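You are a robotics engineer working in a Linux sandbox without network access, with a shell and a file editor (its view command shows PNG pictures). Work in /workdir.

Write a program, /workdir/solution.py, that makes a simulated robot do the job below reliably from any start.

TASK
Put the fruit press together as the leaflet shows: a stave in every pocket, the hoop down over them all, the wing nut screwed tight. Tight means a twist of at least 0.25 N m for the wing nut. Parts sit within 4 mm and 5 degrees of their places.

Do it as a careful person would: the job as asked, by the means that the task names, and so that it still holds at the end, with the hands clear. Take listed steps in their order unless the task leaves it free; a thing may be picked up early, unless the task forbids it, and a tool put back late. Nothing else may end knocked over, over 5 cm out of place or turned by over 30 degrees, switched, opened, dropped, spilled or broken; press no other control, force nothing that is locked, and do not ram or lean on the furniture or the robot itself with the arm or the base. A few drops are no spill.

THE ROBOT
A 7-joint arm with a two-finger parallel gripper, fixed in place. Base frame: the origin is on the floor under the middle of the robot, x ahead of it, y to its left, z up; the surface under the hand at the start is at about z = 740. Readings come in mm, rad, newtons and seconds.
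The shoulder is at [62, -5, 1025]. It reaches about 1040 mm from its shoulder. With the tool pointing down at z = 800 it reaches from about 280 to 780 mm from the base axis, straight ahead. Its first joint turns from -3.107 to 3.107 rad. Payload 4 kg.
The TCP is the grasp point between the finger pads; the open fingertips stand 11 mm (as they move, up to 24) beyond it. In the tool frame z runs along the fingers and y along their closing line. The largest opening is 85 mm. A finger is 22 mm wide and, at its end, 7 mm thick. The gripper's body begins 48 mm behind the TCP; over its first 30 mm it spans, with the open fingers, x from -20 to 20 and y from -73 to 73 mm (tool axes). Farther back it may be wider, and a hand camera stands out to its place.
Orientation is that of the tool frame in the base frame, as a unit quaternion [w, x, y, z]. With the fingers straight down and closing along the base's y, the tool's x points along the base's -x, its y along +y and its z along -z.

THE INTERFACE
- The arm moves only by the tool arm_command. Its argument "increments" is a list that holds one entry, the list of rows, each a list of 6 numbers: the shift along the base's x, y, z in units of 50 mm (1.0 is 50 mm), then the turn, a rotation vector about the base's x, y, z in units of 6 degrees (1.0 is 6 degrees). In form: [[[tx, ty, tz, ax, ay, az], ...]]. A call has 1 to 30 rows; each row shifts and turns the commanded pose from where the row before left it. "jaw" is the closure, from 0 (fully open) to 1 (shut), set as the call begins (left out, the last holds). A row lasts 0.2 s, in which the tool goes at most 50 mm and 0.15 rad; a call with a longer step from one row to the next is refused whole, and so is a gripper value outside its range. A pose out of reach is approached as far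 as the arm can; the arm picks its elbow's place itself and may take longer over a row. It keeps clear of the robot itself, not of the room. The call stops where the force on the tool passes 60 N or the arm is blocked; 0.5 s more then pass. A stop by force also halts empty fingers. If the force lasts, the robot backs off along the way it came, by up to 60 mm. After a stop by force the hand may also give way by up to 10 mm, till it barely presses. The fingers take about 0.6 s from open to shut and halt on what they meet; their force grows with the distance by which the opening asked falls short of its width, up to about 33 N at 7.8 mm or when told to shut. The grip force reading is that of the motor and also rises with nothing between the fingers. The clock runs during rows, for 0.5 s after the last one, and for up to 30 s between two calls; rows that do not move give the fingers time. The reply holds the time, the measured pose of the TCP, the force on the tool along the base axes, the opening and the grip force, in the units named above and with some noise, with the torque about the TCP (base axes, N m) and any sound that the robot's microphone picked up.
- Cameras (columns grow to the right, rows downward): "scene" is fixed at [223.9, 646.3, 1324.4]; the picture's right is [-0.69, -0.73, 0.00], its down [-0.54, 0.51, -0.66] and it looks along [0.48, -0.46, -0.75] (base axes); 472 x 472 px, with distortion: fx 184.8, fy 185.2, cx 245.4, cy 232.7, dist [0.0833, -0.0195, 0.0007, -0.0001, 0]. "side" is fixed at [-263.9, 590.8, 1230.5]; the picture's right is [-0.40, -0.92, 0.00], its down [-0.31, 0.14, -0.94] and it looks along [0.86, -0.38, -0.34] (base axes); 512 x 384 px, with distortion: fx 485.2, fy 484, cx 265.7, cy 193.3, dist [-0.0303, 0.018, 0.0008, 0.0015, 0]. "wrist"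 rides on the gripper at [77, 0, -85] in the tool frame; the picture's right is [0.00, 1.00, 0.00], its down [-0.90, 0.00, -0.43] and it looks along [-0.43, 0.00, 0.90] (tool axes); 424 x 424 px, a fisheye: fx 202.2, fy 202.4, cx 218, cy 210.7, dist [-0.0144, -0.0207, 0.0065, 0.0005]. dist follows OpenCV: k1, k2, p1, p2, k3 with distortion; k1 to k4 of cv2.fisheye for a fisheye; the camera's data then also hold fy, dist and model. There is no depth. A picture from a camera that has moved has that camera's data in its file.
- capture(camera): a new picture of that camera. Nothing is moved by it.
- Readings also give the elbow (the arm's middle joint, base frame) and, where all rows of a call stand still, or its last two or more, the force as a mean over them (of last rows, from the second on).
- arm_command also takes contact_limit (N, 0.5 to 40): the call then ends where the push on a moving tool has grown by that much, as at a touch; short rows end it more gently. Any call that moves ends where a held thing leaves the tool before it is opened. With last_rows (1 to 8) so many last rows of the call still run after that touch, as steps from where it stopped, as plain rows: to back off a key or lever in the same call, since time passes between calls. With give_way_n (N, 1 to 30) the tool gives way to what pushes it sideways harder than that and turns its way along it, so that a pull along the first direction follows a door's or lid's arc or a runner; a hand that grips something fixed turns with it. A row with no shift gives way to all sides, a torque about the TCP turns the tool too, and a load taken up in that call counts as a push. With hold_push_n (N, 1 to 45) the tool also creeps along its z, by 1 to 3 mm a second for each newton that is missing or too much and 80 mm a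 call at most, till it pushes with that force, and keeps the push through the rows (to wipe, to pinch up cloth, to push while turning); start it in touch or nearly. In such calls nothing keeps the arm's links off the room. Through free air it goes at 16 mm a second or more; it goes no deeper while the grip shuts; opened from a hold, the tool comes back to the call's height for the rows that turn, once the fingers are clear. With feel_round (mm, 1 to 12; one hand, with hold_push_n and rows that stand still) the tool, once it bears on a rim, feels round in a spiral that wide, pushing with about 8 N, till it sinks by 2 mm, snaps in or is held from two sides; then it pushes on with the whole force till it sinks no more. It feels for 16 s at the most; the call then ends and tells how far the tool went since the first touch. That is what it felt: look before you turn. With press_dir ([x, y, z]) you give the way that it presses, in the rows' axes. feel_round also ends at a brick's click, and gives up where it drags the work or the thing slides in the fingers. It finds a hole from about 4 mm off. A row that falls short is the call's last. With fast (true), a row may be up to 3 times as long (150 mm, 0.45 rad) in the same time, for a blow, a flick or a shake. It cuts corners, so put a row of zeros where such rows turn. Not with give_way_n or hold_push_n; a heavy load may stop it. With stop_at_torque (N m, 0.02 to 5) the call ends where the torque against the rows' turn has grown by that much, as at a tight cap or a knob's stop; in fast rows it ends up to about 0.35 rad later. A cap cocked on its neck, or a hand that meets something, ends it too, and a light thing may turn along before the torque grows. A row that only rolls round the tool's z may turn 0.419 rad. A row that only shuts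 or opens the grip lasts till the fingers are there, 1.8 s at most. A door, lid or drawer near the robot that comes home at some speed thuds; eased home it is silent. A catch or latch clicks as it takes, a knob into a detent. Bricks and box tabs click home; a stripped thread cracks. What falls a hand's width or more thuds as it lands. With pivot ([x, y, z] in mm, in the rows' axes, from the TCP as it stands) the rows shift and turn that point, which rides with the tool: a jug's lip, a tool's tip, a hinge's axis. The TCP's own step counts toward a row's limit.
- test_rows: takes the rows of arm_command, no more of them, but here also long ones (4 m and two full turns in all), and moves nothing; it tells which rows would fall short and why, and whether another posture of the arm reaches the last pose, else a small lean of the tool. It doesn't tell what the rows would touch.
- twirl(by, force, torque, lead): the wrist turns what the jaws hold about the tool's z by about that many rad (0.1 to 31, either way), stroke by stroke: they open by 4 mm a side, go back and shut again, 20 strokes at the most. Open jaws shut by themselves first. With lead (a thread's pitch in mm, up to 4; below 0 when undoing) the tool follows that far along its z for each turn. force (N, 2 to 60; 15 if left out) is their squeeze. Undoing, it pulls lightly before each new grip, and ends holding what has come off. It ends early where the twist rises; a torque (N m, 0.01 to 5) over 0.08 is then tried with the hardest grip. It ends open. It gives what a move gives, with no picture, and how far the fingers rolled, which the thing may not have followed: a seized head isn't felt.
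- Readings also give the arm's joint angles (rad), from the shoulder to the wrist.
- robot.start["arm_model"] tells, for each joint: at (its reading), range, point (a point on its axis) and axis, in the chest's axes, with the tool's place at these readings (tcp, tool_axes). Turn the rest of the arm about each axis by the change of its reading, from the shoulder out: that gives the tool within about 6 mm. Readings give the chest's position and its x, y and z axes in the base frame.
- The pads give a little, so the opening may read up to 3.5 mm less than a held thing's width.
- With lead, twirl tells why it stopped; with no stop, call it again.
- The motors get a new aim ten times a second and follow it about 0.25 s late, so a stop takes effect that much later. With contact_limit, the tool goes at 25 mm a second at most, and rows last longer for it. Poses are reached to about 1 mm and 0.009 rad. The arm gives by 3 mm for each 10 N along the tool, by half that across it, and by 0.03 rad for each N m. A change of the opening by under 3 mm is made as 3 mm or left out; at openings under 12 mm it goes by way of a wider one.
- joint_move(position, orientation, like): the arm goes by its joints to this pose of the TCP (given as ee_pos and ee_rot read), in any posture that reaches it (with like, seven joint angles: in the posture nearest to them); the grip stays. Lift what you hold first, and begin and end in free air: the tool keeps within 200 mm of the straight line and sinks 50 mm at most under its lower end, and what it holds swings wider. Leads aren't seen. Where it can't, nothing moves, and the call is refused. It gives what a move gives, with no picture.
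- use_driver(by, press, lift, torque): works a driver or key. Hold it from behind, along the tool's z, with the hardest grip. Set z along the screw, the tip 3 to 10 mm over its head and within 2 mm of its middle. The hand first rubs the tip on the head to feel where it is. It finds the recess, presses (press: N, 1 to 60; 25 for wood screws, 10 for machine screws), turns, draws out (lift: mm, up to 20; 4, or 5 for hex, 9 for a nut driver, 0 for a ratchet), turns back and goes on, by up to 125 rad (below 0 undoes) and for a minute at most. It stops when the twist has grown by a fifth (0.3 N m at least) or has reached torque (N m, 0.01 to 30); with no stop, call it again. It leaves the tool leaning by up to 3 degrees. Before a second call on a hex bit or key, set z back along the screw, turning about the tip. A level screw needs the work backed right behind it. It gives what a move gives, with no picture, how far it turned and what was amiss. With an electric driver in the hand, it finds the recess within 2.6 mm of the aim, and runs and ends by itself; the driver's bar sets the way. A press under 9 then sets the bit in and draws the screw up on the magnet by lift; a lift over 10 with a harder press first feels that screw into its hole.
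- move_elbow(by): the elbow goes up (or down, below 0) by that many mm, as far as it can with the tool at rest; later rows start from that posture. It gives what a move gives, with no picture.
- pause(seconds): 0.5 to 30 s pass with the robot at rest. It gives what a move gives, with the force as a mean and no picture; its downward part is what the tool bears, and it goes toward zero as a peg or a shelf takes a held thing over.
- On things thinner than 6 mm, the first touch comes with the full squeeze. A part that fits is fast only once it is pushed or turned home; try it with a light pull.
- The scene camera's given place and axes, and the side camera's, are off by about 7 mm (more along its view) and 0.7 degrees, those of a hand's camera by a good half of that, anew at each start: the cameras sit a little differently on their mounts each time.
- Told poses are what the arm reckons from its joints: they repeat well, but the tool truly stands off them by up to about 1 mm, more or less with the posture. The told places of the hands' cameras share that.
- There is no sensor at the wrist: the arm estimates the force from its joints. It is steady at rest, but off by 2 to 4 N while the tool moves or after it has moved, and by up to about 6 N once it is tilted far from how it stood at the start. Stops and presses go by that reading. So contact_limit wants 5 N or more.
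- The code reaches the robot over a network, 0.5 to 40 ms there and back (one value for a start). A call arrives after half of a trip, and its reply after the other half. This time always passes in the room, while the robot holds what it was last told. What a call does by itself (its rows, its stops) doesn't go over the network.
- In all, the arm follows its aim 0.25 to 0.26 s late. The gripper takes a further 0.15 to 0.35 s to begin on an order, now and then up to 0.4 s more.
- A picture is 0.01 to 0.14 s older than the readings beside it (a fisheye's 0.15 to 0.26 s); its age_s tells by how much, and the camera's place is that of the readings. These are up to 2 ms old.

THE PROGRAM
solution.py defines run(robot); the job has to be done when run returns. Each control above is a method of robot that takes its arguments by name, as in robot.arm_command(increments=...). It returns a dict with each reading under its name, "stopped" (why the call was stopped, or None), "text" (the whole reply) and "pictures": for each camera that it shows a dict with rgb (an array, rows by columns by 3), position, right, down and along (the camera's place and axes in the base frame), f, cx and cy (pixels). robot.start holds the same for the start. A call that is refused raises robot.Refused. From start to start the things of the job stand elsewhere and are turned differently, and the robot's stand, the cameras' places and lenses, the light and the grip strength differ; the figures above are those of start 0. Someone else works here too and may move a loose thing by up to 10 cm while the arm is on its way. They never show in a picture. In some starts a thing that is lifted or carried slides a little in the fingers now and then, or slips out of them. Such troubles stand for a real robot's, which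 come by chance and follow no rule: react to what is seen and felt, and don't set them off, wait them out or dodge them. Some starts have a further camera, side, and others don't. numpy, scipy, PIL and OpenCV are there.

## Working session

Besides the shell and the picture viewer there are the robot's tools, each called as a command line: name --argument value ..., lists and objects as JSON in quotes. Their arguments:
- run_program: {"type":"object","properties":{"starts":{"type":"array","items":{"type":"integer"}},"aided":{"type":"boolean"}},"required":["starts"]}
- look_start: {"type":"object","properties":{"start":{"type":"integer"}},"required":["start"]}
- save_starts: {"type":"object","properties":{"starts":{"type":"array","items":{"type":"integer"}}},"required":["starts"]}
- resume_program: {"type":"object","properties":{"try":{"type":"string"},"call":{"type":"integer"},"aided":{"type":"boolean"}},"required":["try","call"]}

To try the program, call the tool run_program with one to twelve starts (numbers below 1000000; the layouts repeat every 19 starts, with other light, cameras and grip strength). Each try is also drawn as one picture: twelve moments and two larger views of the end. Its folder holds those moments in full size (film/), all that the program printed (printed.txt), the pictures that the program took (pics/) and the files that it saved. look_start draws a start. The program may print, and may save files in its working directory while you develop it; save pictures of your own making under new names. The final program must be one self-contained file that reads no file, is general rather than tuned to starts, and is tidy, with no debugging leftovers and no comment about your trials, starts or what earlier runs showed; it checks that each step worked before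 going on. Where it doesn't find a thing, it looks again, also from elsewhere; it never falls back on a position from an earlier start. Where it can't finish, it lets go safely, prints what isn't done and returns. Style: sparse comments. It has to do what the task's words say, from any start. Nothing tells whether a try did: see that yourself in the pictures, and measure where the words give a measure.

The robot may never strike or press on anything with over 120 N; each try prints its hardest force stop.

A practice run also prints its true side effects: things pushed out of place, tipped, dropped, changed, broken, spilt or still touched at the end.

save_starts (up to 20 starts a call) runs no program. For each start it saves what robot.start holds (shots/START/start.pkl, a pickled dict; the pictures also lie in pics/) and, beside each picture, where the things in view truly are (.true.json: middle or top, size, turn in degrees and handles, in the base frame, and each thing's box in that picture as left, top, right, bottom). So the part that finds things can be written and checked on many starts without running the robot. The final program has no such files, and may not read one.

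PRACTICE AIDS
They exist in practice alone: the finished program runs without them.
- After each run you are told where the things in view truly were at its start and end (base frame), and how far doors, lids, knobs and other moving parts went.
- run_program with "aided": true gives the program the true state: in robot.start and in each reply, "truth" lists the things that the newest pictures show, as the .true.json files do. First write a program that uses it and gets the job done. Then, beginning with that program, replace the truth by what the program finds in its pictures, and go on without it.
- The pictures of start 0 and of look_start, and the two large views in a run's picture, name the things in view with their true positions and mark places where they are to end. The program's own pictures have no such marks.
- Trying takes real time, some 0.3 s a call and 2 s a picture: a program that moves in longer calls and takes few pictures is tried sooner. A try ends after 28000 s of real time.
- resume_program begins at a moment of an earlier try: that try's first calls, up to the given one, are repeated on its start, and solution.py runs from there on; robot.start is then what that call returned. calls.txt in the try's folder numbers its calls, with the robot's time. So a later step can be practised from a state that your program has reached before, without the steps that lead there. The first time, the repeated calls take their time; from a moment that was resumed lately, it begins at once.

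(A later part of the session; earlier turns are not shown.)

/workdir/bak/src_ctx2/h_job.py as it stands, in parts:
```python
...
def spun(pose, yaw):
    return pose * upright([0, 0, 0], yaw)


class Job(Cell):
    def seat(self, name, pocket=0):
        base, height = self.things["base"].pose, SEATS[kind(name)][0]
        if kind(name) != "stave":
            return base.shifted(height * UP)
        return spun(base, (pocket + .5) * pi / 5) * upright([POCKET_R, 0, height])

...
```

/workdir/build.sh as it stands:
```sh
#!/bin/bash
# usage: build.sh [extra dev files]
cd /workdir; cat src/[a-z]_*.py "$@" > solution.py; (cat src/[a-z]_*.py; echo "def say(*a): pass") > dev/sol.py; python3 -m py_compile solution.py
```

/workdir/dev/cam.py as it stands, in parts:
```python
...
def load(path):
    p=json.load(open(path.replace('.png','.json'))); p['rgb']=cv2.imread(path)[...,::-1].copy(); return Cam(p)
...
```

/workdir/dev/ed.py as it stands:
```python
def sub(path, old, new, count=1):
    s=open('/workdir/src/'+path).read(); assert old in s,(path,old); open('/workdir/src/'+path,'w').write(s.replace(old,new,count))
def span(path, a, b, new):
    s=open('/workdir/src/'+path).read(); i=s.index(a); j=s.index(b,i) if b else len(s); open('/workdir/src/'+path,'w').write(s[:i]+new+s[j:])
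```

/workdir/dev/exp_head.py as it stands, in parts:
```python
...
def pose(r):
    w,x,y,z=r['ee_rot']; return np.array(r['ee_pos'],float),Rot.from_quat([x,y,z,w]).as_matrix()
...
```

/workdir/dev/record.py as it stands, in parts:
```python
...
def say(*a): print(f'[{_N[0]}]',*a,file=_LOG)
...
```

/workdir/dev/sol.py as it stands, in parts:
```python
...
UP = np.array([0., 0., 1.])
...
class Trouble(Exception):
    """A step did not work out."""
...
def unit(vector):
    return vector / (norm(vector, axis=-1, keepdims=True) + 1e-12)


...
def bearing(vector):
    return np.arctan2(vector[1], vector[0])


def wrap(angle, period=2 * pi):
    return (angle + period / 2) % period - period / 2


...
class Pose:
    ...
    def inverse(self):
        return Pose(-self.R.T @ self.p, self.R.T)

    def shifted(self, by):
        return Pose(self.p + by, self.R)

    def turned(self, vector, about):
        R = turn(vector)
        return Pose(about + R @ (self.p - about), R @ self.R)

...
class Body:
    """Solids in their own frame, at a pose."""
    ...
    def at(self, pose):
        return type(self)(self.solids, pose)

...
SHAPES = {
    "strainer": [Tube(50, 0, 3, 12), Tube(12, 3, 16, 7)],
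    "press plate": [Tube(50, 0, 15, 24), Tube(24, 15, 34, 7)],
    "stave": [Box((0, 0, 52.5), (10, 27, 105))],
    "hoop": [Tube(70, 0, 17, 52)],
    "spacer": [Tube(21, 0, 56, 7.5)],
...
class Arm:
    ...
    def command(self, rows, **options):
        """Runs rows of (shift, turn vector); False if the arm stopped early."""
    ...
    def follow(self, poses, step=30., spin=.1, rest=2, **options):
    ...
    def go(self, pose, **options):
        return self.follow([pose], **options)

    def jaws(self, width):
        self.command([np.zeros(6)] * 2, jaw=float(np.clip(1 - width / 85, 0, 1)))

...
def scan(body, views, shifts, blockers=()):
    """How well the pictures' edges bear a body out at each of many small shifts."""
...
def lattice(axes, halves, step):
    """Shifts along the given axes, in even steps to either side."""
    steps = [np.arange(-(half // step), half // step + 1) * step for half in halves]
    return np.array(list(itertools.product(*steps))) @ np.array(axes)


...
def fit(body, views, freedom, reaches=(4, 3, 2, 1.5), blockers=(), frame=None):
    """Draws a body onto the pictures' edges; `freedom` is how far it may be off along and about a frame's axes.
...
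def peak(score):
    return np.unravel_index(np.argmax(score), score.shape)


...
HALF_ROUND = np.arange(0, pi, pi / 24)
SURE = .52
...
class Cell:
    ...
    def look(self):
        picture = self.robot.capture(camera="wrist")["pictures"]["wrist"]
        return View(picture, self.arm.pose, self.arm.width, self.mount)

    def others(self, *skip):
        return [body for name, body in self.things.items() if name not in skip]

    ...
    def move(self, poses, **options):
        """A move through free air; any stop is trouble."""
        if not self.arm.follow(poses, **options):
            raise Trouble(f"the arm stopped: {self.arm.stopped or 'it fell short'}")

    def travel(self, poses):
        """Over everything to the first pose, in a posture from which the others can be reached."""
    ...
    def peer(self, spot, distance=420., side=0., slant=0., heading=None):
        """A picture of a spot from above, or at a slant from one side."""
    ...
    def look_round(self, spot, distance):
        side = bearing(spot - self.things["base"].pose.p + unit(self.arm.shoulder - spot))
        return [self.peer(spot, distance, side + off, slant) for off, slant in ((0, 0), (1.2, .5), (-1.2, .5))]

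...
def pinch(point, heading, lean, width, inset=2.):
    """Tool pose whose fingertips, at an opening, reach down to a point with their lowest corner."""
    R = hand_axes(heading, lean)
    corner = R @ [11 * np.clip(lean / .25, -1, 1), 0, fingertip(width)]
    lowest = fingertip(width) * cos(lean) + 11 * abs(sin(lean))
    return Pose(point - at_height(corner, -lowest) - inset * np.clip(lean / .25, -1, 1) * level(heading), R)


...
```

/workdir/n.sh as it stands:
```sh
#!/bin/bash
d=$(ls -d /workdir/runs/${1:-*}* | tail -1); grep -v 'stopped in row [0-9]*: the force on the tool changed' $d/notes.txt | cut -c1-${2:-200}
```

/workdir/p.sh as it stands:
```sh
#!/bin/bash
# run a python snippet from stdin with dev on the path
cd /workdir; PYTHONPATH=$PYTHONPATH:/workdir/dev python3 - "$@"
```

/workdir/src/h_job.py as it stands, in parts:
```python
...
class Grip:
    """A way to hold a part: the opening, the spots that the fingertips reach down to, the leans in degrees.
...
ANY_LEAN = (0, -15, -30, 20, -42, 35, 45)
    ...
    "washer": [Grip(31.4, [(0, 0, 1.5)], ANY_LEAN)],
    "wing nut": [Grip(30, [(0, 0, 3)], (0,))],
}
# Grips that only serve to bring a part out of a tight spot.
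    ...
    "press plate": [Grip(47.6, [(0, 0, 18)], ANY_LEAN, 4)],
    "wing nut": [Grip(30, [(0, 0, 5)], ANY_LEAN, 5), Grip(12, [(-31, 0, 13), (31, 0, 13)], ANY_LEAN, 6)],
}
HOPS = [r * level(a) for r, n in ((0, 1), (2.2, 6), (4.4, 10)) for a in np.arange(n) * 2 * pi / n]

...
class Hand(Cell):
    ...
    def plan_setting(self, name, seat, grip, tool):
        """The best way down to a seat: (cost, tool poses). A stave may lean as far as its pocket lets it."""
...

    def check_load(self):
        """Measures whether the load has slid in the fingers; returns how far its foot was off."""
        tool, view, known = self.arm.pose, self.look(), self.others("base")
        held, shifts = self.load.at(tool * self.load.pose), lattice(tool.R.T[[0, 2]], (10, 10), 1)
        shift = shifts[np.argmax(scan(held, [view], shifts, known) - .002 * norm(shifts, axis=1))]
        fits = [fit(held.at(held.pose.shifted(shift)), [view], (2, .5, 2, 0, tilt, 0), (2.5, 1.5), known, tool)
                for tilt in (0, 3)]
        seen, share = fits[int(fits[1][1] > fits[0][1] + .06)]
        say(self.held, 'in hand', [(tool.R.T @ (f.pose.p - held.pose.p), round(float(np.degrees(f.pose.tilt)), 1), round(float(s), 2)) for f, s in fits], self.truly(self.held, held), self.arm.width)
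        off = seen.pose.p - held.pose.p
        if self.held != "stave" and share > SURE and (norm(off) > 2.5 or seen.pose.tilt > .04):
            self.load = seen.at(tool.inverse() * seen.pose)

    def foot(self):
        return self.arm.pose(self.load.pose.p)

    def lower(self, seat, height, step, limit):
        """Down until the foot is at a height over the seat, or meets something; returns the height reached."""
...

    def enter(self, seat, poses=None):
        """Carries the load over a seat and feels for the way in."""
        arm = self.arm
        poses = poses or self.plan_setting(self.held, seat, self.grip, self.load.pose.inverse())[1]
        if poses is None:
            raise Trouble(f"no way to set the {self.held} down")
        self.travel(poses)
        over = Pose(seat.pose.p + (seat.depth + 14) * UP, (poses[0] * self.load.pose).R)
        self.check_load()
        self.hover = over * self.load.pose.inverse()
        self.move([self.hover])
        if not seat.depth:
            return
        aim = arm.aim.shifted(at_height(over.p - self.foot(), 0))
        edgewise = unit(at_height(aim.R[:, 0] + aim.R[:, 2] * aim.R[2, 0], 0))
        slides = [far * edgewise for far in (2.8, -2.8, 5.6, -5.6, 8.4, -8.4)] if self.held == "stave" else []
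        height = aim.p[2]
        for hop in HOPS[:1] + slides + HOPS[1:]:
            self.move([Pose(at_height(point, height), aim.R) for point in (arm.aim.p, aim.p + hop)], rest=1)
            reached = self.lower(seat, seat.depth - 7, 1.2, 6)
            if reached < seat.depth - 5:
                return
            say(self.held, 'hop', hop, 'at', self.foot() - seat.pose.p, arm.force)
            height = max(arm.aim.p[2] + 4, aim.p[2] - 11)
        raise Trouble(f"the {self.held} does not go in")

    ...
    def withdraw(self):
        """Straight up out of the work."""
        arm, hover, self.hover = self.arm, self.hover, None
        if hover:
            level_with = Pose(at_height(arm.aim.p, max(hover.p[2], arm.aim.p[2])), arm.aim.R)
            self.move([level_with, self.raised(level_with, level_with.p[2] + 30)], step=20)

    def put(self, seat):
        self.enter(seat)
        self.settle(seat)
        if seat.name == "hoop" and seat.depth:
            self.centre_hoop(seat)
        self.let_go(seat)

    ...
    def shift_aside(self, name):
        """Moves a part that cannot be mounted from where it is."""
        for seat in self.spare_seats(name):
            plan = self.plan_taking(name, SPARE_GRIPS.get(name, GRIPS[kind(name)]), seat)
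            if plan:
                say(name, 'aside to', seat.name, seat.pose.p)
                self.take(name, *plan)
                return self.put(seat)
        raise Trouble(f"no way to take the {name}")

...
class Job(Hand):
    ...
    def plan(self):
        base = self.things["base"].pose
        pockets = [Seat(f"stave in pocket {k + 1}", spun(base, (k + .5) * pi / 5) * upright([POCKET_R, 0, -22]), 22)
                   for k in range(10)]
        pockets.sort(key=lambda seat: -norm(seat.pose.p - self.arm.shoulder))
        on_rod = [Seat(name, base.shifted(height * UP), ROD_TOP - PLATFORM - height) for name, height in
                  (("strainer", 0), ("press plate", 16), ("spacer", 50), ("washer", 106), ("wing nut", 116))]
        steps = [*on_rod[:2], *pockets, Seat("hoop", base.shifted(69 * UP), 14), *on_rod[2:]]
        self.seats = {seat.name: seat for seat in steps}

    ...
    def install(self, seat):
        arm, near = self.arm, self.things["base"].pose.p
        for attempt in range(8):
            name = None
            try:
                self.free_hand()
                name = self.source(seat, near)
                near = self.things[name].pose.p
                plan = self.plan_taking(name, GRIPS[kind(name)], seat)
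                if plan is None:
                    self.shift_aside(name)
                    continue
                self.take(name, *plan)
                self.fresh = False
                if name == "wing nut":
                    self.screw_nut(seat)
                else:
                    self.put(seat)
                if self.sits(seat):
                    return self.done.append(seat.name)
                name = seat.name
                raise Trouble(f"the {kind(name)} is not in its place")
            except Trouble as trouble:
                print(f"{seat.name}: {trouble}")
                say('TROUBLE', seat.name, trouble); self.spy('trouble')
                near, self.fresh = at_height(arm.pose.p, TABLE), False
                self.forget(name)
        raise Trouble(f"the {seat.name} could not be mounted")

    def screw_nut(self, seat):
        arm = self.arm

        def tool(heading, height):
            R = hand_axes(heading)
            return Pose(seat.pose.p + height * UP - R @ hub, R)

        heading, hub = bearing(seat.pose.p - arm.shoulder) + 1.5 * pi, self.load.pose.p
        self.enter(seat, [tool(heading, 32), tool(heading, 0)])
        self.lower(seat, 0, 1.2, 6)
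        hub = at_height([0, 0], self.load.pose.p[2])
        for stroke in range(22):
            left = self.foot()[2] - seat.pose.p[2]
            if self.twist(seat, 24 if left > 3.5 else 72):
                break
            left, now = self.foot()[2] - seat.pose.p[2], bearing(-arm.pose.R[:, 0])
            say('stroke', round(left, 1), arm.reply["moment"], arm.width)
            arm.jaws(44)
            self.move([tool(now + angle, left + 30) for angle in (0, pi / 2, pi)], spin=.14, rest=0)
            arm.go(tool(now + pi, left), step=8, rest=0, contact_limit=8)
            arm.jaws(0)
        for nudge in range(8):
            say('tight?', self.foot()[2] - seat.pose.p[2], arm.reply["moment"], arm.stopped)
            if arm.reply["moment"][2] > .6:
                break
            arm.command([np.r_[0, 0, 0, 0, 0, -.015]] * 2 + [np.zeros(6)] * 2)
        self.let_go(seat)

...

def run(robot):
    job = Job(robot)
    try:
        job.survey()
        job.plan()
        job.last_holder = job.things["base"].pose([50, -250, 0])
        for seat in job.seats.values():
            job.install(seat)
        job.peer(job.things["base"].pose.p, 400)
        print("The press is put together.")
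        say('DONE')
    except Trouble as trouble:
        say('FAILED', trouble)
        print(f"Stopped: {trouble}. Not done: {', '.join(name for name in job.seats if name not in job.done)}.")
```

```bash
cd /workdir && ./p.sh <<'E'
from ed import *
sub('h_job.py','''    "wing nut": [Grip(30, [(0, 0, 3)], (0,))],
''','''    "wing nut": [Grip(30, [(0, 0, 4)], ANY_LEAN, 5), Grip(12, [(-31, 0, 13), (31, 0, 13)], ANY_LEAN, 6)],
''')
sub('h_job.py','''    "wing nut": [Grip(30, [(0, 0, 5)], ANY_LEAN, 5), Grip(12, [(-31, 0, 13), (31, 0, 13)], ANY_LEAN, 6)],
}
HOPS''','''}
THREAD, PITCH = 10., 1.5
HOPS''')
span('h_job.py','    def check_load','    def foot','''    def check_load(self):
        """Measures whether the load has slid in the fingers; its distance from the camera shows least well."""
        tool, view, known = self.arm.pose, self.look(), self.others("base")
        held = self.load.at(tool * self.load.pose)
        sight = unit(np.mean(held.bounds, 0) - view.pose.p)
        shifts = lattice(tool.R.T[[0, 2]], (10, 10), 1)
        shift = shifts[np.argmax(scan(held, [view], shifts, known) - .002 * norm(shifts, axis=1) - .008 * abs(shifts @ sight))]
        fits = [fit(held.at(held.pose.shifted(shift)), [view], (2, .5, 2, 0, tilt, 0), (2.5, 1.5), known, tool)
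                for tilt in (0, 3)]
        seen, share = fits[int(fits[1][1] > fits[0][1] + .1)]
        off = seen.pose.p - held.pose.p
        doubt = np.clip(off @ sight, -1, 3.5) * sight
        say(self.held, 'in hand', tool.R.T @ (off - doubt), [(tool.R.T @ (f.pose.p - held.pose.p), round(float(np.degrees(f.pose.tilt)), 1), round(float(s), 2)) for f, s in fits], self.truly(self.held, held), self.arm.width)
        if self.held != "stave" and share > SURE and (norm(off - doubt) > 1.8 or seen.pose.tilt > .05):
            self.load = seen.at(tool.inverse() * seen.pose.shifted(-doubt))

''')
sub('h_job.py','''    def enter(self, seat, poses=None):
        """Carries the load over a seat and feels for the way in."""
        arm = self.arm
        poses = poses or self.plan_setting(''','''    def enter(self, seat):
        """Carries the load over a seat and feels for the way in."""
        arm = self.arm
        poses = self.plan_setting(''')
sub('h_job.py','("washer", 106), ("wing nut", 116))]','("washer", 106),\n                   ("wing nut", 116 + THREAD))]')
sub('h_job.py','''                if name == "wing nut":
                    self.screw_nut(seat)
                else:
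                    self.put(seat)
''','''                self.put(seat)
''')
span('h_job.py','    def screw_nut','def run(','''    def sight_nut(self):
        """Enters the nut on the rod as the pictures show it; returns its height over the washer."""
        home = self.seats["wing nut"].pose.shifted(-THREAD * UP)
        views, known = self.look_round(home.p, 230), self.others("wing nut")
        nuts, shifts = [Body(SHAPES["wing nut"], spun(home, yaw)) for yaw in HALF_ROUND], np.arange(13.)[:, None] * UP
        which, where = peak(np.array([scan(nut, views, shifts, known) for nut in nuts]))
        nut, share = fit(nuts[which].at(nuts[which].pose.shifted(shifts[where])), views, (.5, .5, 1, 0, 0, 6), (2.5, 1.5), known)
        say('nut sighted', nut.pose.p - home.p, round(share, 2), self.truly('wing nut', nut))
        if share < SURE:
            raise Trouble("the wing nut does not show on the rod")
        self.things["wing nut"] = nut
        return nut.pose.p[2] - home.p[2]

    def twist(self, rows):
        """Half a turn about the rod with a light push; True if the nut began to bind."""
        arm, rod = self.arm, self.things["base"].pose.p
        for _ in range(rows // 24):
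            poses = [arm.aim.turned(-pi * k / rows * UP, rod) for k in range(1, 25)]
            arm.follow(poses, spin=.14, rest=0, hold_push_n=4, stop_at_torque=.45)
            arm.aim = arm.pose
            if arm.stopped or arm.reply["moment"][2] > .45:
                return True
        return False

    def screw(self, left):
        """Turns the nut down until it binds; between strokes the hand goes back over the wings."""
        arm, home = self.arm, self.seats["wing nut"].pose.p - THREAD * UP

        def tool(heading, height):
            return pinch(home + (height + 5) * UP, heading, 0, 30)

        start = bearing(home - arm.shoulder) - pi / 2
        heading = start + wrap(self.things["wing nut"].pose.yaw - start, pi)
        arm.jaws(44)
        self.travel([tool(heading, left + 30), *(tool(heading - angle, 0) for angle in np.linspace(0, pi, 4))])
        for _ in range(24):
            self.hover = arm.aim
            if not arm.go(tool(heading, left), step=8, rest=1, contact_limit=9):
                raise Trouble("the fingers met the wings")
            arm.jaws(0)
            if abs(arm.width - 30) > 2.5:
                raise Trouble("the wing nut is not in the fingers")
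            if self.twist(24 if left > 2.5 else 72):
                return
            heading, left = bearing(-arm.pose.R[:, 0]) + pi, max(left - PITCH / 2, 0)
            say('stroke', round(left, 1), arm.pose.p, arm.reply["moment"], arm.width)
            arm.jaws(44)
            self.move([tool(heading - angle, left + 30) for angle in (pi, pi / 2, 0)], spin=.14)
        raise Trouble("the wing nut does not bind")

    def tighten(self):
        arm = self.arm
        for attempt in range(4):
            try:
                self.screw(self.sight_nut())
                for nudge in range(12):
                    say('tight?', arm.pose.p, np.degrees(arm.pose.yaw).round(1), arm.reply["moment"], arm.width, arm.stopped)
                    if arm.reply["moment"][2] > .6:
                        break
                    arm.command([np.r_[0, 0, 0, 0, 0, -.015]] * 2 + [np.zeros(6)] * 2)
                twist = arm.reply["moment"][2]
                arm.jaws(44)
                twist -= arm.reply["moment"][2]
                self.withdraw()
                say('twist', twist)
                if twist > .45 and self.sight_nut() < 2.5:
                    return
            except Trouble as trouble:
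                print(f"wing nut: {trouble}")
                say('TROUBLE', trouble)
                arm.jaws(44)
                self.withdraw()
        raise Trouble("the wing nut is not tight")


''')
sub('h_job.py','''        job.peer(job.things["base"].pose.p, 400)
''','''        job.tighten()
        job.peer(job.things["base"].pose.p, 400)
''')
sub('h_job.py','''                say('TROUBLE', seat.name, trouble); self.spy('trouble')
''','''                say('TROUBLE', seat.name, trouble); self.spy('trouble')
                if "not to be found" in str(trouble):
                    raise
''')
E
./build.sh dev/spy.py dev/record.py; grep -n "def enter" -A28 src/h_job.py; sed -n 355,362p runs/014_start4/calls.txt; ./n.sh 014_start4 | grep -n "washer" | tail -3
```

```text
158:    def enter(self, seat):
159-        """Carries the load over a seat and feels for the way in."""
160-        arm = self.arm
161-        poses = self.plan_setting(self.held, seat, self.grip, self.load.pose.inverse())[1]
162-        if poses is None:
163-            raise Trouble(f"no way to set the {self.held} down")
164-        self.travel(poses)
165-        over = Pose(seat.pose.p + (seat.depth + 14) * UP, (poses[0] * self.load.pose).R)
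166-        self.check_load()
167-        self.hover = over * self.load.pose.inverse()
168-        self.move([self.hover])
169-        if not seat.depth:
170-            return
171-        aim = arm.aim.shifted(at_height(over.p - self.foot(), 0))
172-        edgewise = unit(at_height(aim.R[:, 0] + aim.R[:, 2] * aim.R[2, 0], 0))
173-        slides = [far * edgewise for far in (2.8, -2.8, 5.6, -5.6, 8.4, -8.4)] if self.held == "stave" else []
174-        height = aim.p[2]
175-        for hop in HOPS[:1] + slides + HOPS[1:]:
176-            self.move([Pose(at_height(point, height), aim.R) for point in (arm.aim.p, aim.p + hop)], rest=1)
177-            reached = self.lower(seat, seat.depth - 7, 1.2, 6)
178-            if reached < seat.depth - 5:
179-                return
180-            say(self.held, 'hop', hop, 'at', self.foot() - seat.pose.p, arm.force)
181-            height = max(arm.aim.p[2] + 4, aim.p[2] - 11)
182-        raise Trouble(f"the {self.held} does not go in")
183-
184-    def settle(self, seat):
185-        for _ in range(3):
186-            self.lower(seat, 9 + self.grip.drop * bool(seat.depth), 5, 10)
355 657.6 s arm_command
356 657.6 s capture
357 658.8 s arm_command
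358 659.9 s arm_command
359 664.0 s arm_command
360 665.1 s arm_command
361 667.6 s arm_command
362 668.9 s arm_command
97:[356] washer in hand [(array([-1.27,  0.12,  1.57]), 0.3, 0.83), (array([-1.05,  0.1 ,  1.33]), 0.3, 0.83)] TRUE(tool) [-0.42 -0.4   0.2 ] tilt 0 31.7
98:[361] washer seated [ 0.04 -0.36  0.6 ] [ 0.7 -0.6  0.3]
99:[364]    sits washer 1 [ 0.05  0.57 -0.57] 0.0 0.85 TRUE(tool) [ 0.93 -0.39 -1.08] tilt 0
```

run_program --starts '[5,7,8,9,10,11,12,13,14,15]' --aided true

```text
start 5: the program ran to its end; ended at 1139 s after 571 calls; force stops 0; side effects: none; picture: runs/015_start5/film.png
truly, at the start (base frame, mm): oak stave middle [305.0, 604.0, 800.0], turned -79.0 degrees; oak stave middle [313.0, 561.0, 800.0], turned -79.0 degrees; oak stave middle [322.0, 517.0, 800.0], turned -79.0 degrees; oak stave middle [330.0, 474.0, 800.0], turned -79.0 degrees; oak stave middle [339.0, 431.0, 800.0], turned -79.0 degrees; oak stave middle [364.0, 615.0, 800.0], turned -79.0 degrees; oak stave middle [372.0, 572.0, 800.0], turned -79.0 degrees; oak stave middle [381.0, 529.0, 800.0], turned -79.0 degrees; oak stave middle [389.0, 486.0, 800.0], turned -79.0 degrees; oak stave middle [397.0, 442.0, 800.0], turned -79.0 degrees; strainer disc middle [427.0, 155.0, 748.0], turned 145.0 degrees; press plate middle [675.0, -26.0, 757.0], turned 106.0 degrees; spacer block middle [647.0, 187.0, 768.0], turned -97.0 degrees; thrust washer middle [350.0, 214.0, 745.0], turned 73.0 degrees; top hoop middle [826.0, 124.0, 748.0], turned 71.0 degrees; wing nut middle [280.0, 291.0, 753.0], turned 148.0 degrees
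truly, at the end (base frame, mm): oak stave middle [587.0, 267.0, 823.0], turned -99.0 degrees; oak stave middle [571.0, 235.0, 823.0], turned -135.0 degrees; oak stave middle [539.0, 219.0, 823.0], turned -171.0 degrees; oak stave middle [504.0, 224.0, 823.0], turned -27.0 degrees; oak stave middle [479.0, 250.0, 823.0], turned -63.0 degrees; oak stave middle [582.0, 303.0, 823.0], turned -63.0 degrees; oak stave middle [556.0, 327.0, 823.0], turned -27.0 degrees; oak stave middle [521.0, 333.0, 823.0], turned -171.0 degrees; oak stave middle [490.0, 317.0, 823.0], turned -135.0 degrees; oak stave middle [473.0, 286.0, 823.0], turned -99.0 degrees; strainer disc middle [530.0, 276.0, 800.0], turned 82.0 degrees; press plate middle [530.0, 275.0, 825.0], turned 151.0 degrees; spacer block middle [531.0, 277.0, 870.0], turned -77.0 degrees; thrust washer middle [530.0, 277.0, 903.0], turned 34.0 degrees; top hoop middle [531.0, 275.0, 870.0], turned 153.0 degrees; wing nut middle [530.0, 276.0, 921.0], turned 151.0 degrees
strainer: the strainer is not in the fingers
wing nut: the arm stopped: it fell short
wing nut: the arm stopped: it fell short
The press is put together.
calls 571 real 1097 s cpu 46 s

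start 7: the program ran to its end; ended at 1050 s after 514 calls; force stops 0; side effects: none; picture: runs/015_start7/film.png
truly, at the start (base frame, mm): oak stave middle [225.0, 487.0, 800.0], turned -23.0 degrees; oak stave middle [266.0, 471.0, 800.0], turned -23.0 degrees; oak stave middle [306.0, 454.0, 800.0], turned -23.0 degrees; oak stave middle [347.0, 437.0, 800.0], turned -23.0 degrees; oak stave middle [388.0, 420.0, 800.0], turned -23.0 degrees; oak stave middle [248.0, 543.0, 800.0], turned -23.0 degrees; oak stave middle [289.0, 526.0, 800.0], turned -23.0 degrees; oak stave middle [330.0, 509.0, 800.0], turned -23.0 degrees; oak stave middle [370.0, 492.0, 800.0], turned -23.0 degrees; oak stave middle [411.0, 475.0, 800.0], turned -23.0 degrees; strainer disc middle [380.0, 239.0, 748.0], turned 154.0 degrees; press plate middle [565.0, 122.0, 757.0], turned 141.0 degrees; spacer block middle [624.0, 265.0, 768.0], turned -134.0 degrees; thrust washer middle [459.0, 161.0, 745.0], turned -107.0 degrees; top hoop middle [780.0, 33.0, 748.0], turned 81.0 degrees; wing nut middle [221.0, 372.0, 753.0], turned 100.0 degrees
truly, at the end (base frame, mm): oak stave middle [504.0, 295.0, 823.0], turned -27.0 degrees; oak stave middle [478.0, 320.0, 823.0], turned -63.0 degrees; oak stave middle [473.0, 355.0, 823.0], turned -99.0 degrees; oak stave middle [539.0, 290.0, 823.0], turned 9.0 degrees; oak stave middle [489.0, 388.0, 823.0], turned 45.0 degrees; oak stave middle [521.0, 404.0, 823.0], turned -171.0 degrees; oak stave middle [571.0, 306.0, 823.0], turned 45.0 degrees; oak stave middle [587.0, 338.0, 823.0], turned -99.0 degrees; oak stave middle [556.0, 398.0, 823.0], turned -27.0 degrees; oak stave middle [582.0, 373.0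, 823.0], turned -63.0 degrees; strainer disc middle [530.0, 347.0, 800.0], turned 164.0 degrees; press plate middle [529.0, 347.0, 825.0], turned -138.0 degrees; spacer block middle [530.0, 347.0, 870.0], turned -137.0 degrees; thrust washer middle [530.0, 347.0, 903.0], turned -50.0 degrees; top hoop middle [530.0, 348.0, 870.0], turned 78.0 degrees; wing nut middle [530.0, 347.0, 921.0], turned 7.0 degrees
strainer: the strainer is not where it was
wing nut: the arm stopped: it fell short
The press is put together.
calls 514 real 1001 s cpu 50 s

start 8: the program ran to its end; ended at 1067 s after 536 calls; force stops 0; side effects: none; picture: runs/015_start8/film.png
truly, at the start (base frame, mm): oak stave middle [497.0, 266.0, 800.0], turned -106.0 degrees; oak stave middle [485.0, 224.0, 800.0], turned -106.0 degrees; oak stave middle [473.0, 181.0, 800.0], turned -106.0 degrees; oak stave middle [462.0, 139.0, 800.0], turned -106.0 degrees; oak stave middle [450.0, 96.0, 800.0], turned -106.0 degrees; oak stave middle [555.0, 250.0, 800.0], turned -106.0 degrees; oak stave middle [543.0, 207.0, 800.0], turned -106.0 degrees; oak stave middle [531.0, 165.0, 800.0], turned -106.0 degrees; oak stave middle [519.0, 123.0, 800.0], turned -106.0 degrees; oak stave middle [507.0, 80.0, 800.0], turned -106.0 degrees; strainer disc middle [507.0, -118.0, 748.0], turned 80.0 degrees; press plate middle [454.0, -281.0, 757.0], turned 136.0 degrees; spacer block middle [704.0, -91.0, 768.0], turned -170.0 degrees; thrust washer middle [453.0, 7.0, 745.0], turned -123.0 degrees; top hoop middle [751.0, -259.0, 748.0], turned 148.0 degrees; wing nut middle [566.0, 461.0, 753.0], turned -108.0 degrees
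truly, at the end (base frame, mm): oak stave middle [654.0, 67.0, 823.0], turned -36.0 degrees; oak stave middle [620.0, 78.0, 823.0], turned 0.0 degrees; oak stave middle [586.0, -27.0, 823.0], turned 144.0 degrees; oak stave middle [565.0, 38.0, 823.0], turned -108.0 degrees; oak stave middle [565.0, 2.0, 823.0], turned -72.0 degrees; oak stave middle [675.0, 38.0, 823.0], turned -72.0 degrees; oak stave middle [675.0, 2.0, 823.0], turned -108.0 degrees; oak stave middle [654.0, -27.0, 823.0], turned -144.0 degrees; oak stave middle [620.0, -38.0, 823.0], turned 180.0 degrees; oak stave middle [586.0, 67.0, 823.0], turned -144.0 degrees; strainer disc middle [620.0, 21.0, 800.0], turned 57.0 degrees; press plate middle [620.0, 19.0, 825.0], turned 137.0 degrees; spacer block middle [621.0, 20.0, 870.0], turned -159.0 degrees; thrust washer middle [621.0, 20.0, 903.0], turned -88.0 degrees; top hoop middle [620.0, 19.0, 870.0], turned -163.0 degrees; wing nut middle [620.0, 20.0, 921.0], turned 168.0 degrees
The press is put together.
calls 536 real 1063 s cpu 43 s

start 9: the program ran to its end; ended at 1086 s after 532 calls; force stops 0; side effects: none; picture: runs/015_start9/film.png
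truly, at the start (base frame, mm): oak stave middle [678.0, 224.0, 800.0], turned -104.0 degrees; oak stave middle [667.0, 181.0, 800.0], turned -104.0 degrees; oak stave middle [656.0, 138.0, 800.0], turned -104.0 degrees; oak stave middle [645.0, 96.0, 800.0], turned -104.0 degrees; oak stave middle [634.0, 53.0, 800.0], turned -104.0 degrees; oak stave middle [736.0, 209.0, 800.0], turned -104.0 degrees; oak stave middle [725.0, 166.0, 800.0], turned -104.0 degrees; oak stave middle [714.0, 124.0, 800.0], turned -104.0 degrees; oak stave middle [703.0, 81.0, 800.0], turned -104.0 degrees; oak stave middle [693.0, 38.0, 800.0], turned -104.0 degrees; strainer disc middle [522.0, -325.0, 748.0], turned -10.0 degrees; press plate middle [631.0, -559.0, 757.0], turned -146.0 degrees; spacer block middle [574.0, -95.0, 768.0], turned 40.0 degrees; thrust washer middle [656.0, -294.0, 745.0], turned -177.0 degrees; top hoop middle [809.0, -463.0, 748.0], turned 95.0 degrees; wing nut middle [478.0, -164.0, 753.0], turned -101.0 degrees
truly, at the end (base frame, mm): oak stave middle [704.0, -133.0, 823.0], turned 144.0 degrees; oak stave middle [636.0, -227.0, 823.0], turned 144.0 degrees; oak stave middle [636.0, -133.0, 823.0], turned -144.0 degrees; oak stave middle [615.0, -198.0, 823.0], turned -72.0 degrees; oak stave middle [615.0, -163.0, 823.0], turned -108.0 degrees; oak stave middle [725.0, -198.0, 823.0], turned -108.0 degrees; oak stave middle [725.0, -162.0, 823.0], turned -72.0 degrees; oak stave middle [704.0, -227.0, 823.0], turned -144.0 degrees; oak stave middle [670.0, -238.0, 823.0], turned 0.0 degrees; oak stave middle [670.0, -122.0, 823.0], turned -180.0 degrees; strainer disc middle [670.0, -180.0, 800.0], turned -9.0 degrees; press plate middle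 [669.0, -180.0, 825.0], turned -98.0 degrees; spacer block middle [670.0, -180.0, 870.0], turned 65.0 degrees; top hoop middle [670.0, -179.0, 870.0], turned 72.0 degrees; wing nut middle [670.0, -180.0, 921.0], turned -156.0 degrees
wing nut: the arm stopped: it fell short
The press is put together.
calls 532 real 1048 s cpu 48 s

start 10: the program ran to its end; ended at 1036 s after 455 calls; force stops 0; side effects: none; picture: runs/015_start10/film.png
truly, at the start (base frame, mm): oak stave middle [286.0, 580.0, 800.0], turned -60.0 degrees; oak stave middle [308.0, 542.0, 800.0], turned -60.0 degrees; oak stave middle [330.0, 504.0, 800.0], turned -60.0 degrees; oak stave middle [353.0, 466.0, 800.0], turned -60.0 degrees; oak stave middle [375.0, 428.0, 800.0], turned -60.0 degrees; oak stave middle [338.0, 610.0, 800.0], turned -60.0 degrees; oak stave middle [360.0, 572.0, 800.0], turned -60.0 degrees; oak stave middle [382.0, 534.0, 800.0], turned -60.0 degrees; oak stave middle [404.0, 496.0, 800.0], turned -60.0 degrees; oak stave middle [427.0, 458.0, 800.0], turned -60.0 degrees; strainer disc middle [640.0, 206.0, 748.0], turned 54.0 degrees; press plate middle [800.0, 45.0, 757.0], turned -113.0 degrees; spacer block middle [461.0, 309.0, 768.0], turned 148.0 degrees; thrust washer middle [539.0, 435.0, 745.0], turned 46.0 degrees; top hoop middle [922.0, 211.0, 748.0], turned -163.0 degrees; wing nut middle [481.0, 603.0, 753.0], turned 33.0 degrees
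truly, at the end (base frame, mm): oak stave middle [592.0, 404.0, 823.0], turned 9.0 degrees; oak stave middle [560.0, 388.0, 823.0], turned -135.0 degrees; oak stave middle [544.0, 355.0, 823.0], turned -99.0 degrees; oak stave middle [575.0, 295.0, 823.0], turned -27.0 degrees; oak stave middle [549.0, 320.0, 823.0], turned -63.0 degrees; oak stave middle [653.0, 373.0, 823.0], turned -63.0 degrees; oak stave middle [627.0, 398.0, 823.0], turned 153.0 degrees; oak stave middle [658.0, 338.0, 823.0], turned -99.0 degrees; oak stave middle [642.0, 306.0, 823.0], turned 45.0 degrees; oak stave middle [610.0, 290.0, 823.0], turned -171.0 degrees; strainer disc middle [601.0, 346.0, 800.0], turned 62.0 degrees; press plate middle [601.0, 346.0, 825.0], turned -70.0 degrees; spacer block middle [601.0, 347.0, 870.0], turned 98.0 degrees; thrust washer middle [539.0, 435.0, 745.0], turned 46.0 degrees; top hoop middle [600.0, 346.0, 870.0], turned -105.0 degrees; wing nut middle [481.0, 603.0, 753.0], turned 33.0 degrees
strainer: the strainer is not in the fingers
washer: no way to take the washer
washer: no way to take the washer
washer: no way to take the washer
washer: no way to take the washer
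washer: no way to take the washer
washer: no way to take the washer
washer: no way to take the washer
washer: the fingers met something
Stopped: the washer could not be mounted. Not done: washer, wing nut.
calls 455 real 1129 s cpu 304 s

start 11: the program ran to its end; ended at 1114 s after 562 calls; force stops 0; side effects: none; picture: runs/015_start11/film.png
truly, at the start (base frame, mm): oak stave middle [395.0, 524.0, 800.0], turned -51.0 degrees; oak stave middle [423.0, 490.0, 800.0], turned -51.0 degrees; oak stave middle [450.0, 456.0, 800.0], turned -51.0 degrees; oak stave middle [478.0, 422.0, 800.0], turned -51.0 degrees; oak stave middle [506.0, 388.0, 800.0], turned -51.0 degrees; oak stave middle [442.0, 562.0, 800.0], turned -51.0 degrees; oak stave middle [469.0, 528.0, 800.0], turned -51.0 degrees; oak stave middle [497.0, 494.0, 800.0], turned -51.0 degrees; oak stave middle [525.0, 460.0, 800.0], turned -51.0 degrees; oak stave middle [552.0, 426.0, 800.0], turned -51.0 degrees; strainer disc middle [359.0, 184.0, 748.0], turned -61.0 degrees; press plate middle [654.0, 82.0, 757.0], turned 106.0 degrees; spacer block middle [723.0, 177.0, 768.0], turned -32.0 degrees; thrust washer middle [737.0, -87.0, 745.0], turned -74.0 degrees; top hoop middle [876.0, 9.0, 748.0], turned 161.0 degrees; wing nut middle [386.0, 383.0, 753.0], turned 148.0 degrees
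truly, at the end (base frame, mm): oak stave middle [575.0, 183.0, 823.0], turned 9.0 degrees; oak stave middle [525.0, 281.0, 823.0], turned -135.0 degrees; oak stave middle [540.0, 189.0, 823.0], turned -27.0 degrees; oak stave middle [508.0, 249.0, 823.0], turned -99.0 degrees; oak stave middle [514.0, 214.0, 823.0], turned -63.0 degrees; oak stave middle [617.0, 267.0, 823.0], turned -63.0 degrees; oak stave middle [623.0, 231.0, 823.0], turned -99.0 degrees; oak stave middle [592.0, 292.0, 823.0], turned -27.0 degrees; oak stave middle [607.0, 199.0, 822.0], turned 45.0 degrees; oak stave middle [556.0, 298.0, 823.0], turned -171.0 degrees; strainer disc middle [566.0, 241.0, 800.0], turned 16.0 degrees; press plate middle [566.0, 240.0, 825.0], turned 115.0 degrees; spacer block middle [565.0, 240.0, 870.0], turned -47.0 degrees; thrust washer middle [566.0, 240.0, 903.0], turned -17.0 degrees; top hoop middle [566.0, 240.0, 870.0], turned -105.0 degrees; wing nut middle [566.0, 240.0, 921.0], turned 127.0 degrees
wing nut: the arm stopped: it fell short
The press is put together.
calls 562 real 1119 s cpu 45 s

start 12: the program ran to its end; ended at 1018 s after 497 calls; force stops 0; side effects: none; picture: runs/015_start12/film.png
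truly, at the start (base frame, mm): oak stave middle [297.0, 528.0, 800.0], turned -31.0 degrees; oak stave middle [335.0, 505.0, 800.0], turned -31.0 degrees; oak stave middle [372.0, 482.0, 800.0], turned -31.0 degrees; oak stave middle [410.0, 459.0, 800.0], turned -31.0 degrees; oak stave middle [448.0, 436.0, 800.0], turned -31.0 degrees; oak stave middle [329.0, 579.0, 800.0], turned -31.0 degrees; oak stave middle [366.0, 556.0, 800.0], turned -31.0 degrees; oak stave middle [404.0, 533.0, 800.0], turned -31.0 degrees; oak stave middle [441.0, 510.0, 800.0], turned -31.0 degrees; oak stave middle [479.0, 488.0, 800.0], turned -31.0 degrees; strainer disc middle [580.0, 152.0, 748.0], turned 147.0 degrees; press plate middle [714.0, 21.0, 757.0], turned -116.0 degrees; spacer block middle [504.0, 52.0, 768.0], turned 116.0 degrees; thrust washer middle [448.0, 291.0, 745.0], turned -1.0 degrees; top hoop middle [904.0, 117.0, 748.0], turned -24.0 degrees; wing nut middle [304.0, 344.0, 753.0], turned 81.0 degrees
truly, at the end (base frame, mm): oak stave middle [575.0, 254.0, 823.0], turned -171.0 degrees; oak stave middle [539.0, 260.0, 823.0], turned -27.0 degrees; oak stave middle [514.0, 285.0, 823.0], turned -63.0 degrees; oak stave middle [509.0, 321.0, 823.0], turned -99.0 degrees; oak stave middle [525.0, 352.0, 823.0], turned -135.0 degrees; oak stave middle [592.0, 363.0, 823.0], turned -27.0 degrees; oak stave middle [557.0, 368.0, 823.0], turned 9.0 degrees; oak stave middle [607.0, 270.0, 823.0], turned 45.0 degrees; oak stave middle [623.0, 302.0, 823.0], turned -99.0 degrees; oak stave middle [618.0, 338.0, 823.0], turned -63.0 degrees; strainer disc middle [565.0, 312.0, 800.0], turned 140.0 degrees; press plate middle [566.0, 311.0, 825.0], turned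 -84.0 degrees; spacer block middle [566.0, 311.0, 870.0], turned 101.0 degrees; thrust washer middle [567.0, 311.0, 903.0], turned -16.0 degrees; top hoop middle [566.0, 312.0, 870.0], turned 32.0 degrees; wing nut middle [566.0, 311.0, 921.0], turned 95.0 degrees
wing nut: the arm stopped: it fell short
The press is put together.
calls 497 real 987 s cpu 49 s

start 13: the program ran to its end; ended at 1024 s after 503 calls; force stops 0; side effects: none; picture: runs/015_start13/film.png
truly, at the start (base frame, mm): oak stave middle [537.0, 410.0, 800.0], turned -66.0 degrees; oak stave middle [555.0, 370.0, 800.0], turned -66.0 degrees; oak stave middle [572.0, 330.0, 800.0], turned -66.0 degrees; oak stave middle [590.0, 289.0, 800.0], turned -66.0 degrees; oak stave middle [608.0, 249.0, 800.0], turned -66.0 degrees; oak stave middle [592.0, 434.0, 800.0], turned -66.0 degrees; oak stave middle [610.0, 394.0, 800.0], turned -66.0 degrees; oak stave middle [627.0, 354.0, 800.0], turned -66.0 degrees; oak stave middle [645.0, 314.0, 800.0], turned -66.0 degrees; oak stave middle [663.0, 273.0, 800.0], turned -66.0 degrees; strainer disc middle [419.0, -157.0, 748.0], turned 12.0 degrees; press plate middle [412.0, -303.0, 757.0], turned -4.0 degrees; spacer block middle [683.0, -7.0, 768.0], turned -52.0 degrees; thrust washer middle [350.0, 107.0, 745.0], turned -167.0 degrees; top hoop middle [596.0, -188.0, 748.0], turned 4.0 degrees; wing nut middle [409.0, 201.0, 753.0], turned 19.0 degrees
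truly, at the end (base frame, mm): oak stave middle [570.0, 12.0, 823.0], turned -180.0 degrees; oak stave middle [536.0, 117.0, 823.0], turned -144.0 degrees; oak stave middle [536.0, 23.0, 823.0], turned -36.0 degrees; oak stave middle [515.0, 88.0, 823.0], turned -108.0 degrees; oak stave middle [515.0, 52.0, 823.0], turned -72.0 degrees; oak stave middle [625.0, 88.0, 823.0], turned -72.0 degrees; oak stave middle [625.0, 52.0, 823.0], turned -108.0 degrees; oak stave middle [604.0, 117.0, 823.0], turned -36.0 degrees; oak stave middle [604.0, 23.0, 823.0], turned 36.0 degrees; oak stave middle [570.0, 128.0, 823.0], turned 180.0 degrees; strainer disc middle [570.0, 70.0, 800.0], turned 8.0 degrees; press plate middle [571.0, 70.0, 825.0], turned -4.0 degrees; spacer block middle [570.0, 70.0, 870.0], turned -40.0 degrees; thrust washer middle [570.0, 70.0, 903.0], turned -180.0 degrees; top hoop middle [570.0, 71.0, 870.0], turned 41.0 degrees; wing nut middle [570.0, 70.0, 921.0], turned 0.0 degrees
The press is put together.
calls 503 real 989 s cpu 43 s

start 14: the program ran to its end; ended at 1016 s after 501 calls; force stops 0; side effects: none; picture: runs/015_start14/film.png
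truly, at the start (base frame, mm): oak stave middle [212.0, 635.0, 800.0], turned -36.0 degrees; oak stave middle [248.0, 609.0, 800.0], turned -36.0 degrees; oak stave middle [283.0, 583.0, 800.0], turned -36.0 degrees; oak stave middle [319.0, 557.0, 800.0], turned -36.0 degrees; oak stave middle [354.0, 531.0, 800.0], turned -36.0 degrees; oak stave middle [248.0, 683.0, 800.0], turned -36.0 degrees; oak stave middle [283.0, 657.0, 800.0], turned -36.0 degrees; oak stave middle [319.0, 631.0, 800.0], turned -36.0 degrees; oak stave middle [354.0, 605.0, 800.0], turned -36.0 degrees; oak stave middle [390.0, 579.0, 800.0], turned -36.0 degrees; strainer disc middle [437.0, 107.0, 748.0], turned -36.0 degrees; press plate middle [373.0, 256.0, 757.0], turned 168.0 degrees; spacer block middle [697.0, 181.0, 768.0], turned -123.0 degrees; thrust washer middle [567.0, 173.0, 745.0], turned -144.0 degrees; top hoop middle [557.0, -22.0, 748.0], turned -175.0 degrees; wing nut middle [248.0, 366.0, 753.0], turned -27.0 degrees
truly, at the end (base frame, mm): oak stave middle [465.0, 341.0, 823.0], turned -135.0 degrees; oak stave middle [367.0, 391.0, 823.0], turned -99.0 degrees; oak stave middle [433.0, 325.0, 823.0], turned -171.0 degrees; oak stave middle [373.0, 356.0, 823.0], turned -63.0 degrees; oak stave middle [398.0, 331.0, 823.0], turned -27.0 degrees; oak stave middle [451.0, 434.0, 823.0], turned -27.0 degrees; oak stave middle [475.0, 409.0, 823.0], turned -63.0 degrees; oak stave middle [415.0, 439.0, 823.0], turned 9.0 degrees; oak stave middle [481.0, 373.0, 823.0], turned -99.0 degrees; oak stave middle [383.0, 423.0, 823.0], turned -135.0 degrees; strainer disc middle [424.0, 381.0, 800.0], turned -75.0 degrees; press plate middle [424.0, 382.0, 825.0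], turned -171.0 degrees; spacer block middle [424.0, 382.0, 870.0], turned -90.0 degrees; thrust washer middle [424.0, 382.0, 903.0], turned -111.0 degrees; top hoop middle [424.0, 381.0, 870.0], turned -118.0 degrees; wing nut middle [424.0, 382.0, 921.0], turned -23.0 degrees
wing nut: the arm stopped: it fell short
wing nut: the arm stopped: it fell short
The press is put together.
calls 501 real 970 s cpu 44 s

start 15: the program ran to its end; ended at 956 s after 433 calls; force stops 0; side effects: none; picture: runs/015_start15/film.png
truly, at the start (base frame, mm): oak stave middle [389.0, -51.0, 800.0], turned -81.0 degrees; oak stave middle [396.0, -95.0, 800.0], turned -81.0 degrees; oak stave middle [403.0, -138.0, 800.0], turned -81.0 degrees; oak stave middle [411.0, -181.0, 800.0], turned -81.0 degrees; oak stave middle [418.0, -225.0, 800.0], turned -81.0 degrees; oak stave middle [449.0, -41.0, 800.0], turned -81.0 degrees; oak stave middle [456.0, -85.0, 800.0], turned -81.0 degrees; oak stave middle [463.0, -128.0, 800.0], turned -81.0 degrees; oak stave middle [470.0, -172.0, 800.0], turned -81.0 degrees; oak stave middle [477.0, -215.0, 800.0], turned -81.0 degrees; strainer disc middle [397.0, -681.0, 748.0], turned 1.0 degrees; press plate middle [430.0, -371.0, 757.0], turned 70.0 degrees; spacer block middle [639.0, -424.0, 768.0], turned 9.0 degrees; thrust washer middle [644.0, -170.0, 745.0], turned -26.0 degrees; top hoop middle [641.0, -573.0, 748.0], turned -58.0 degrees; wing nut middle [553.0, -46.0, 753.0], turned -126.0 degrees
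truly, at the end (base frame, mm): oak stave middle [515.0, -312.0, 823.0], turned -108.0 degrees; oak stave middle [536.0, -283.0, 823.0], turned -144.0 degrees; oak stave middle [515.0, -348.0, 823.0], turned -72.0 degrees; oak stave middle [536.0, -376.0, 823.0], turned -36.0 degrees; oak stave middle [570.0, -388.0, 823.0], turned 0.0 degrees; oak stave middle [570.0, -272.0, 823.0], turned 0.0 degrees; oak stave middle [604.0, -283.0, 823.0], turned 144.0 degrees; oak stave middle [625.0, -312.0, 823.0], turned -72.0 degrees; oak stave middle [604.0, -377.0, 823.0], turned -144.0 degrees; oak stave middle [625.0, -348.0, 823.0], turned -108.0 degrees; strainer disc middle [570.0, -330.0, 800.0], turned 71.0 degrees; press plate middle [570.0, -329.0, 825.0], turned 63.0 degrees; spacer block middle [639.0, -424.0, 768.0], turned 9.0 degrees; thrust washer middle [644.0, -170.0, 745.0], turned -26.0 degrees; top hoop middle [571.0, -330.0, 870.0], turned -22.0 degrees; wing nut middle [553.0, -46.0, 753.0], turned -126.0 degrees
spacer: no way to take the spacer
spacer: no way to take the spacer
spacer: no way to take the spacer
spacer: no way to take the spacer
spacer: no way to take the spacer
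spacer: no way to take the spacer
spacer: no way to take the spacer
spacer: no way to take the spacer
Stopped: the spacer could not be mounted. Not done: spacer, washer, wing nut.
calls 433 real 1002 s cpu 212 s
```

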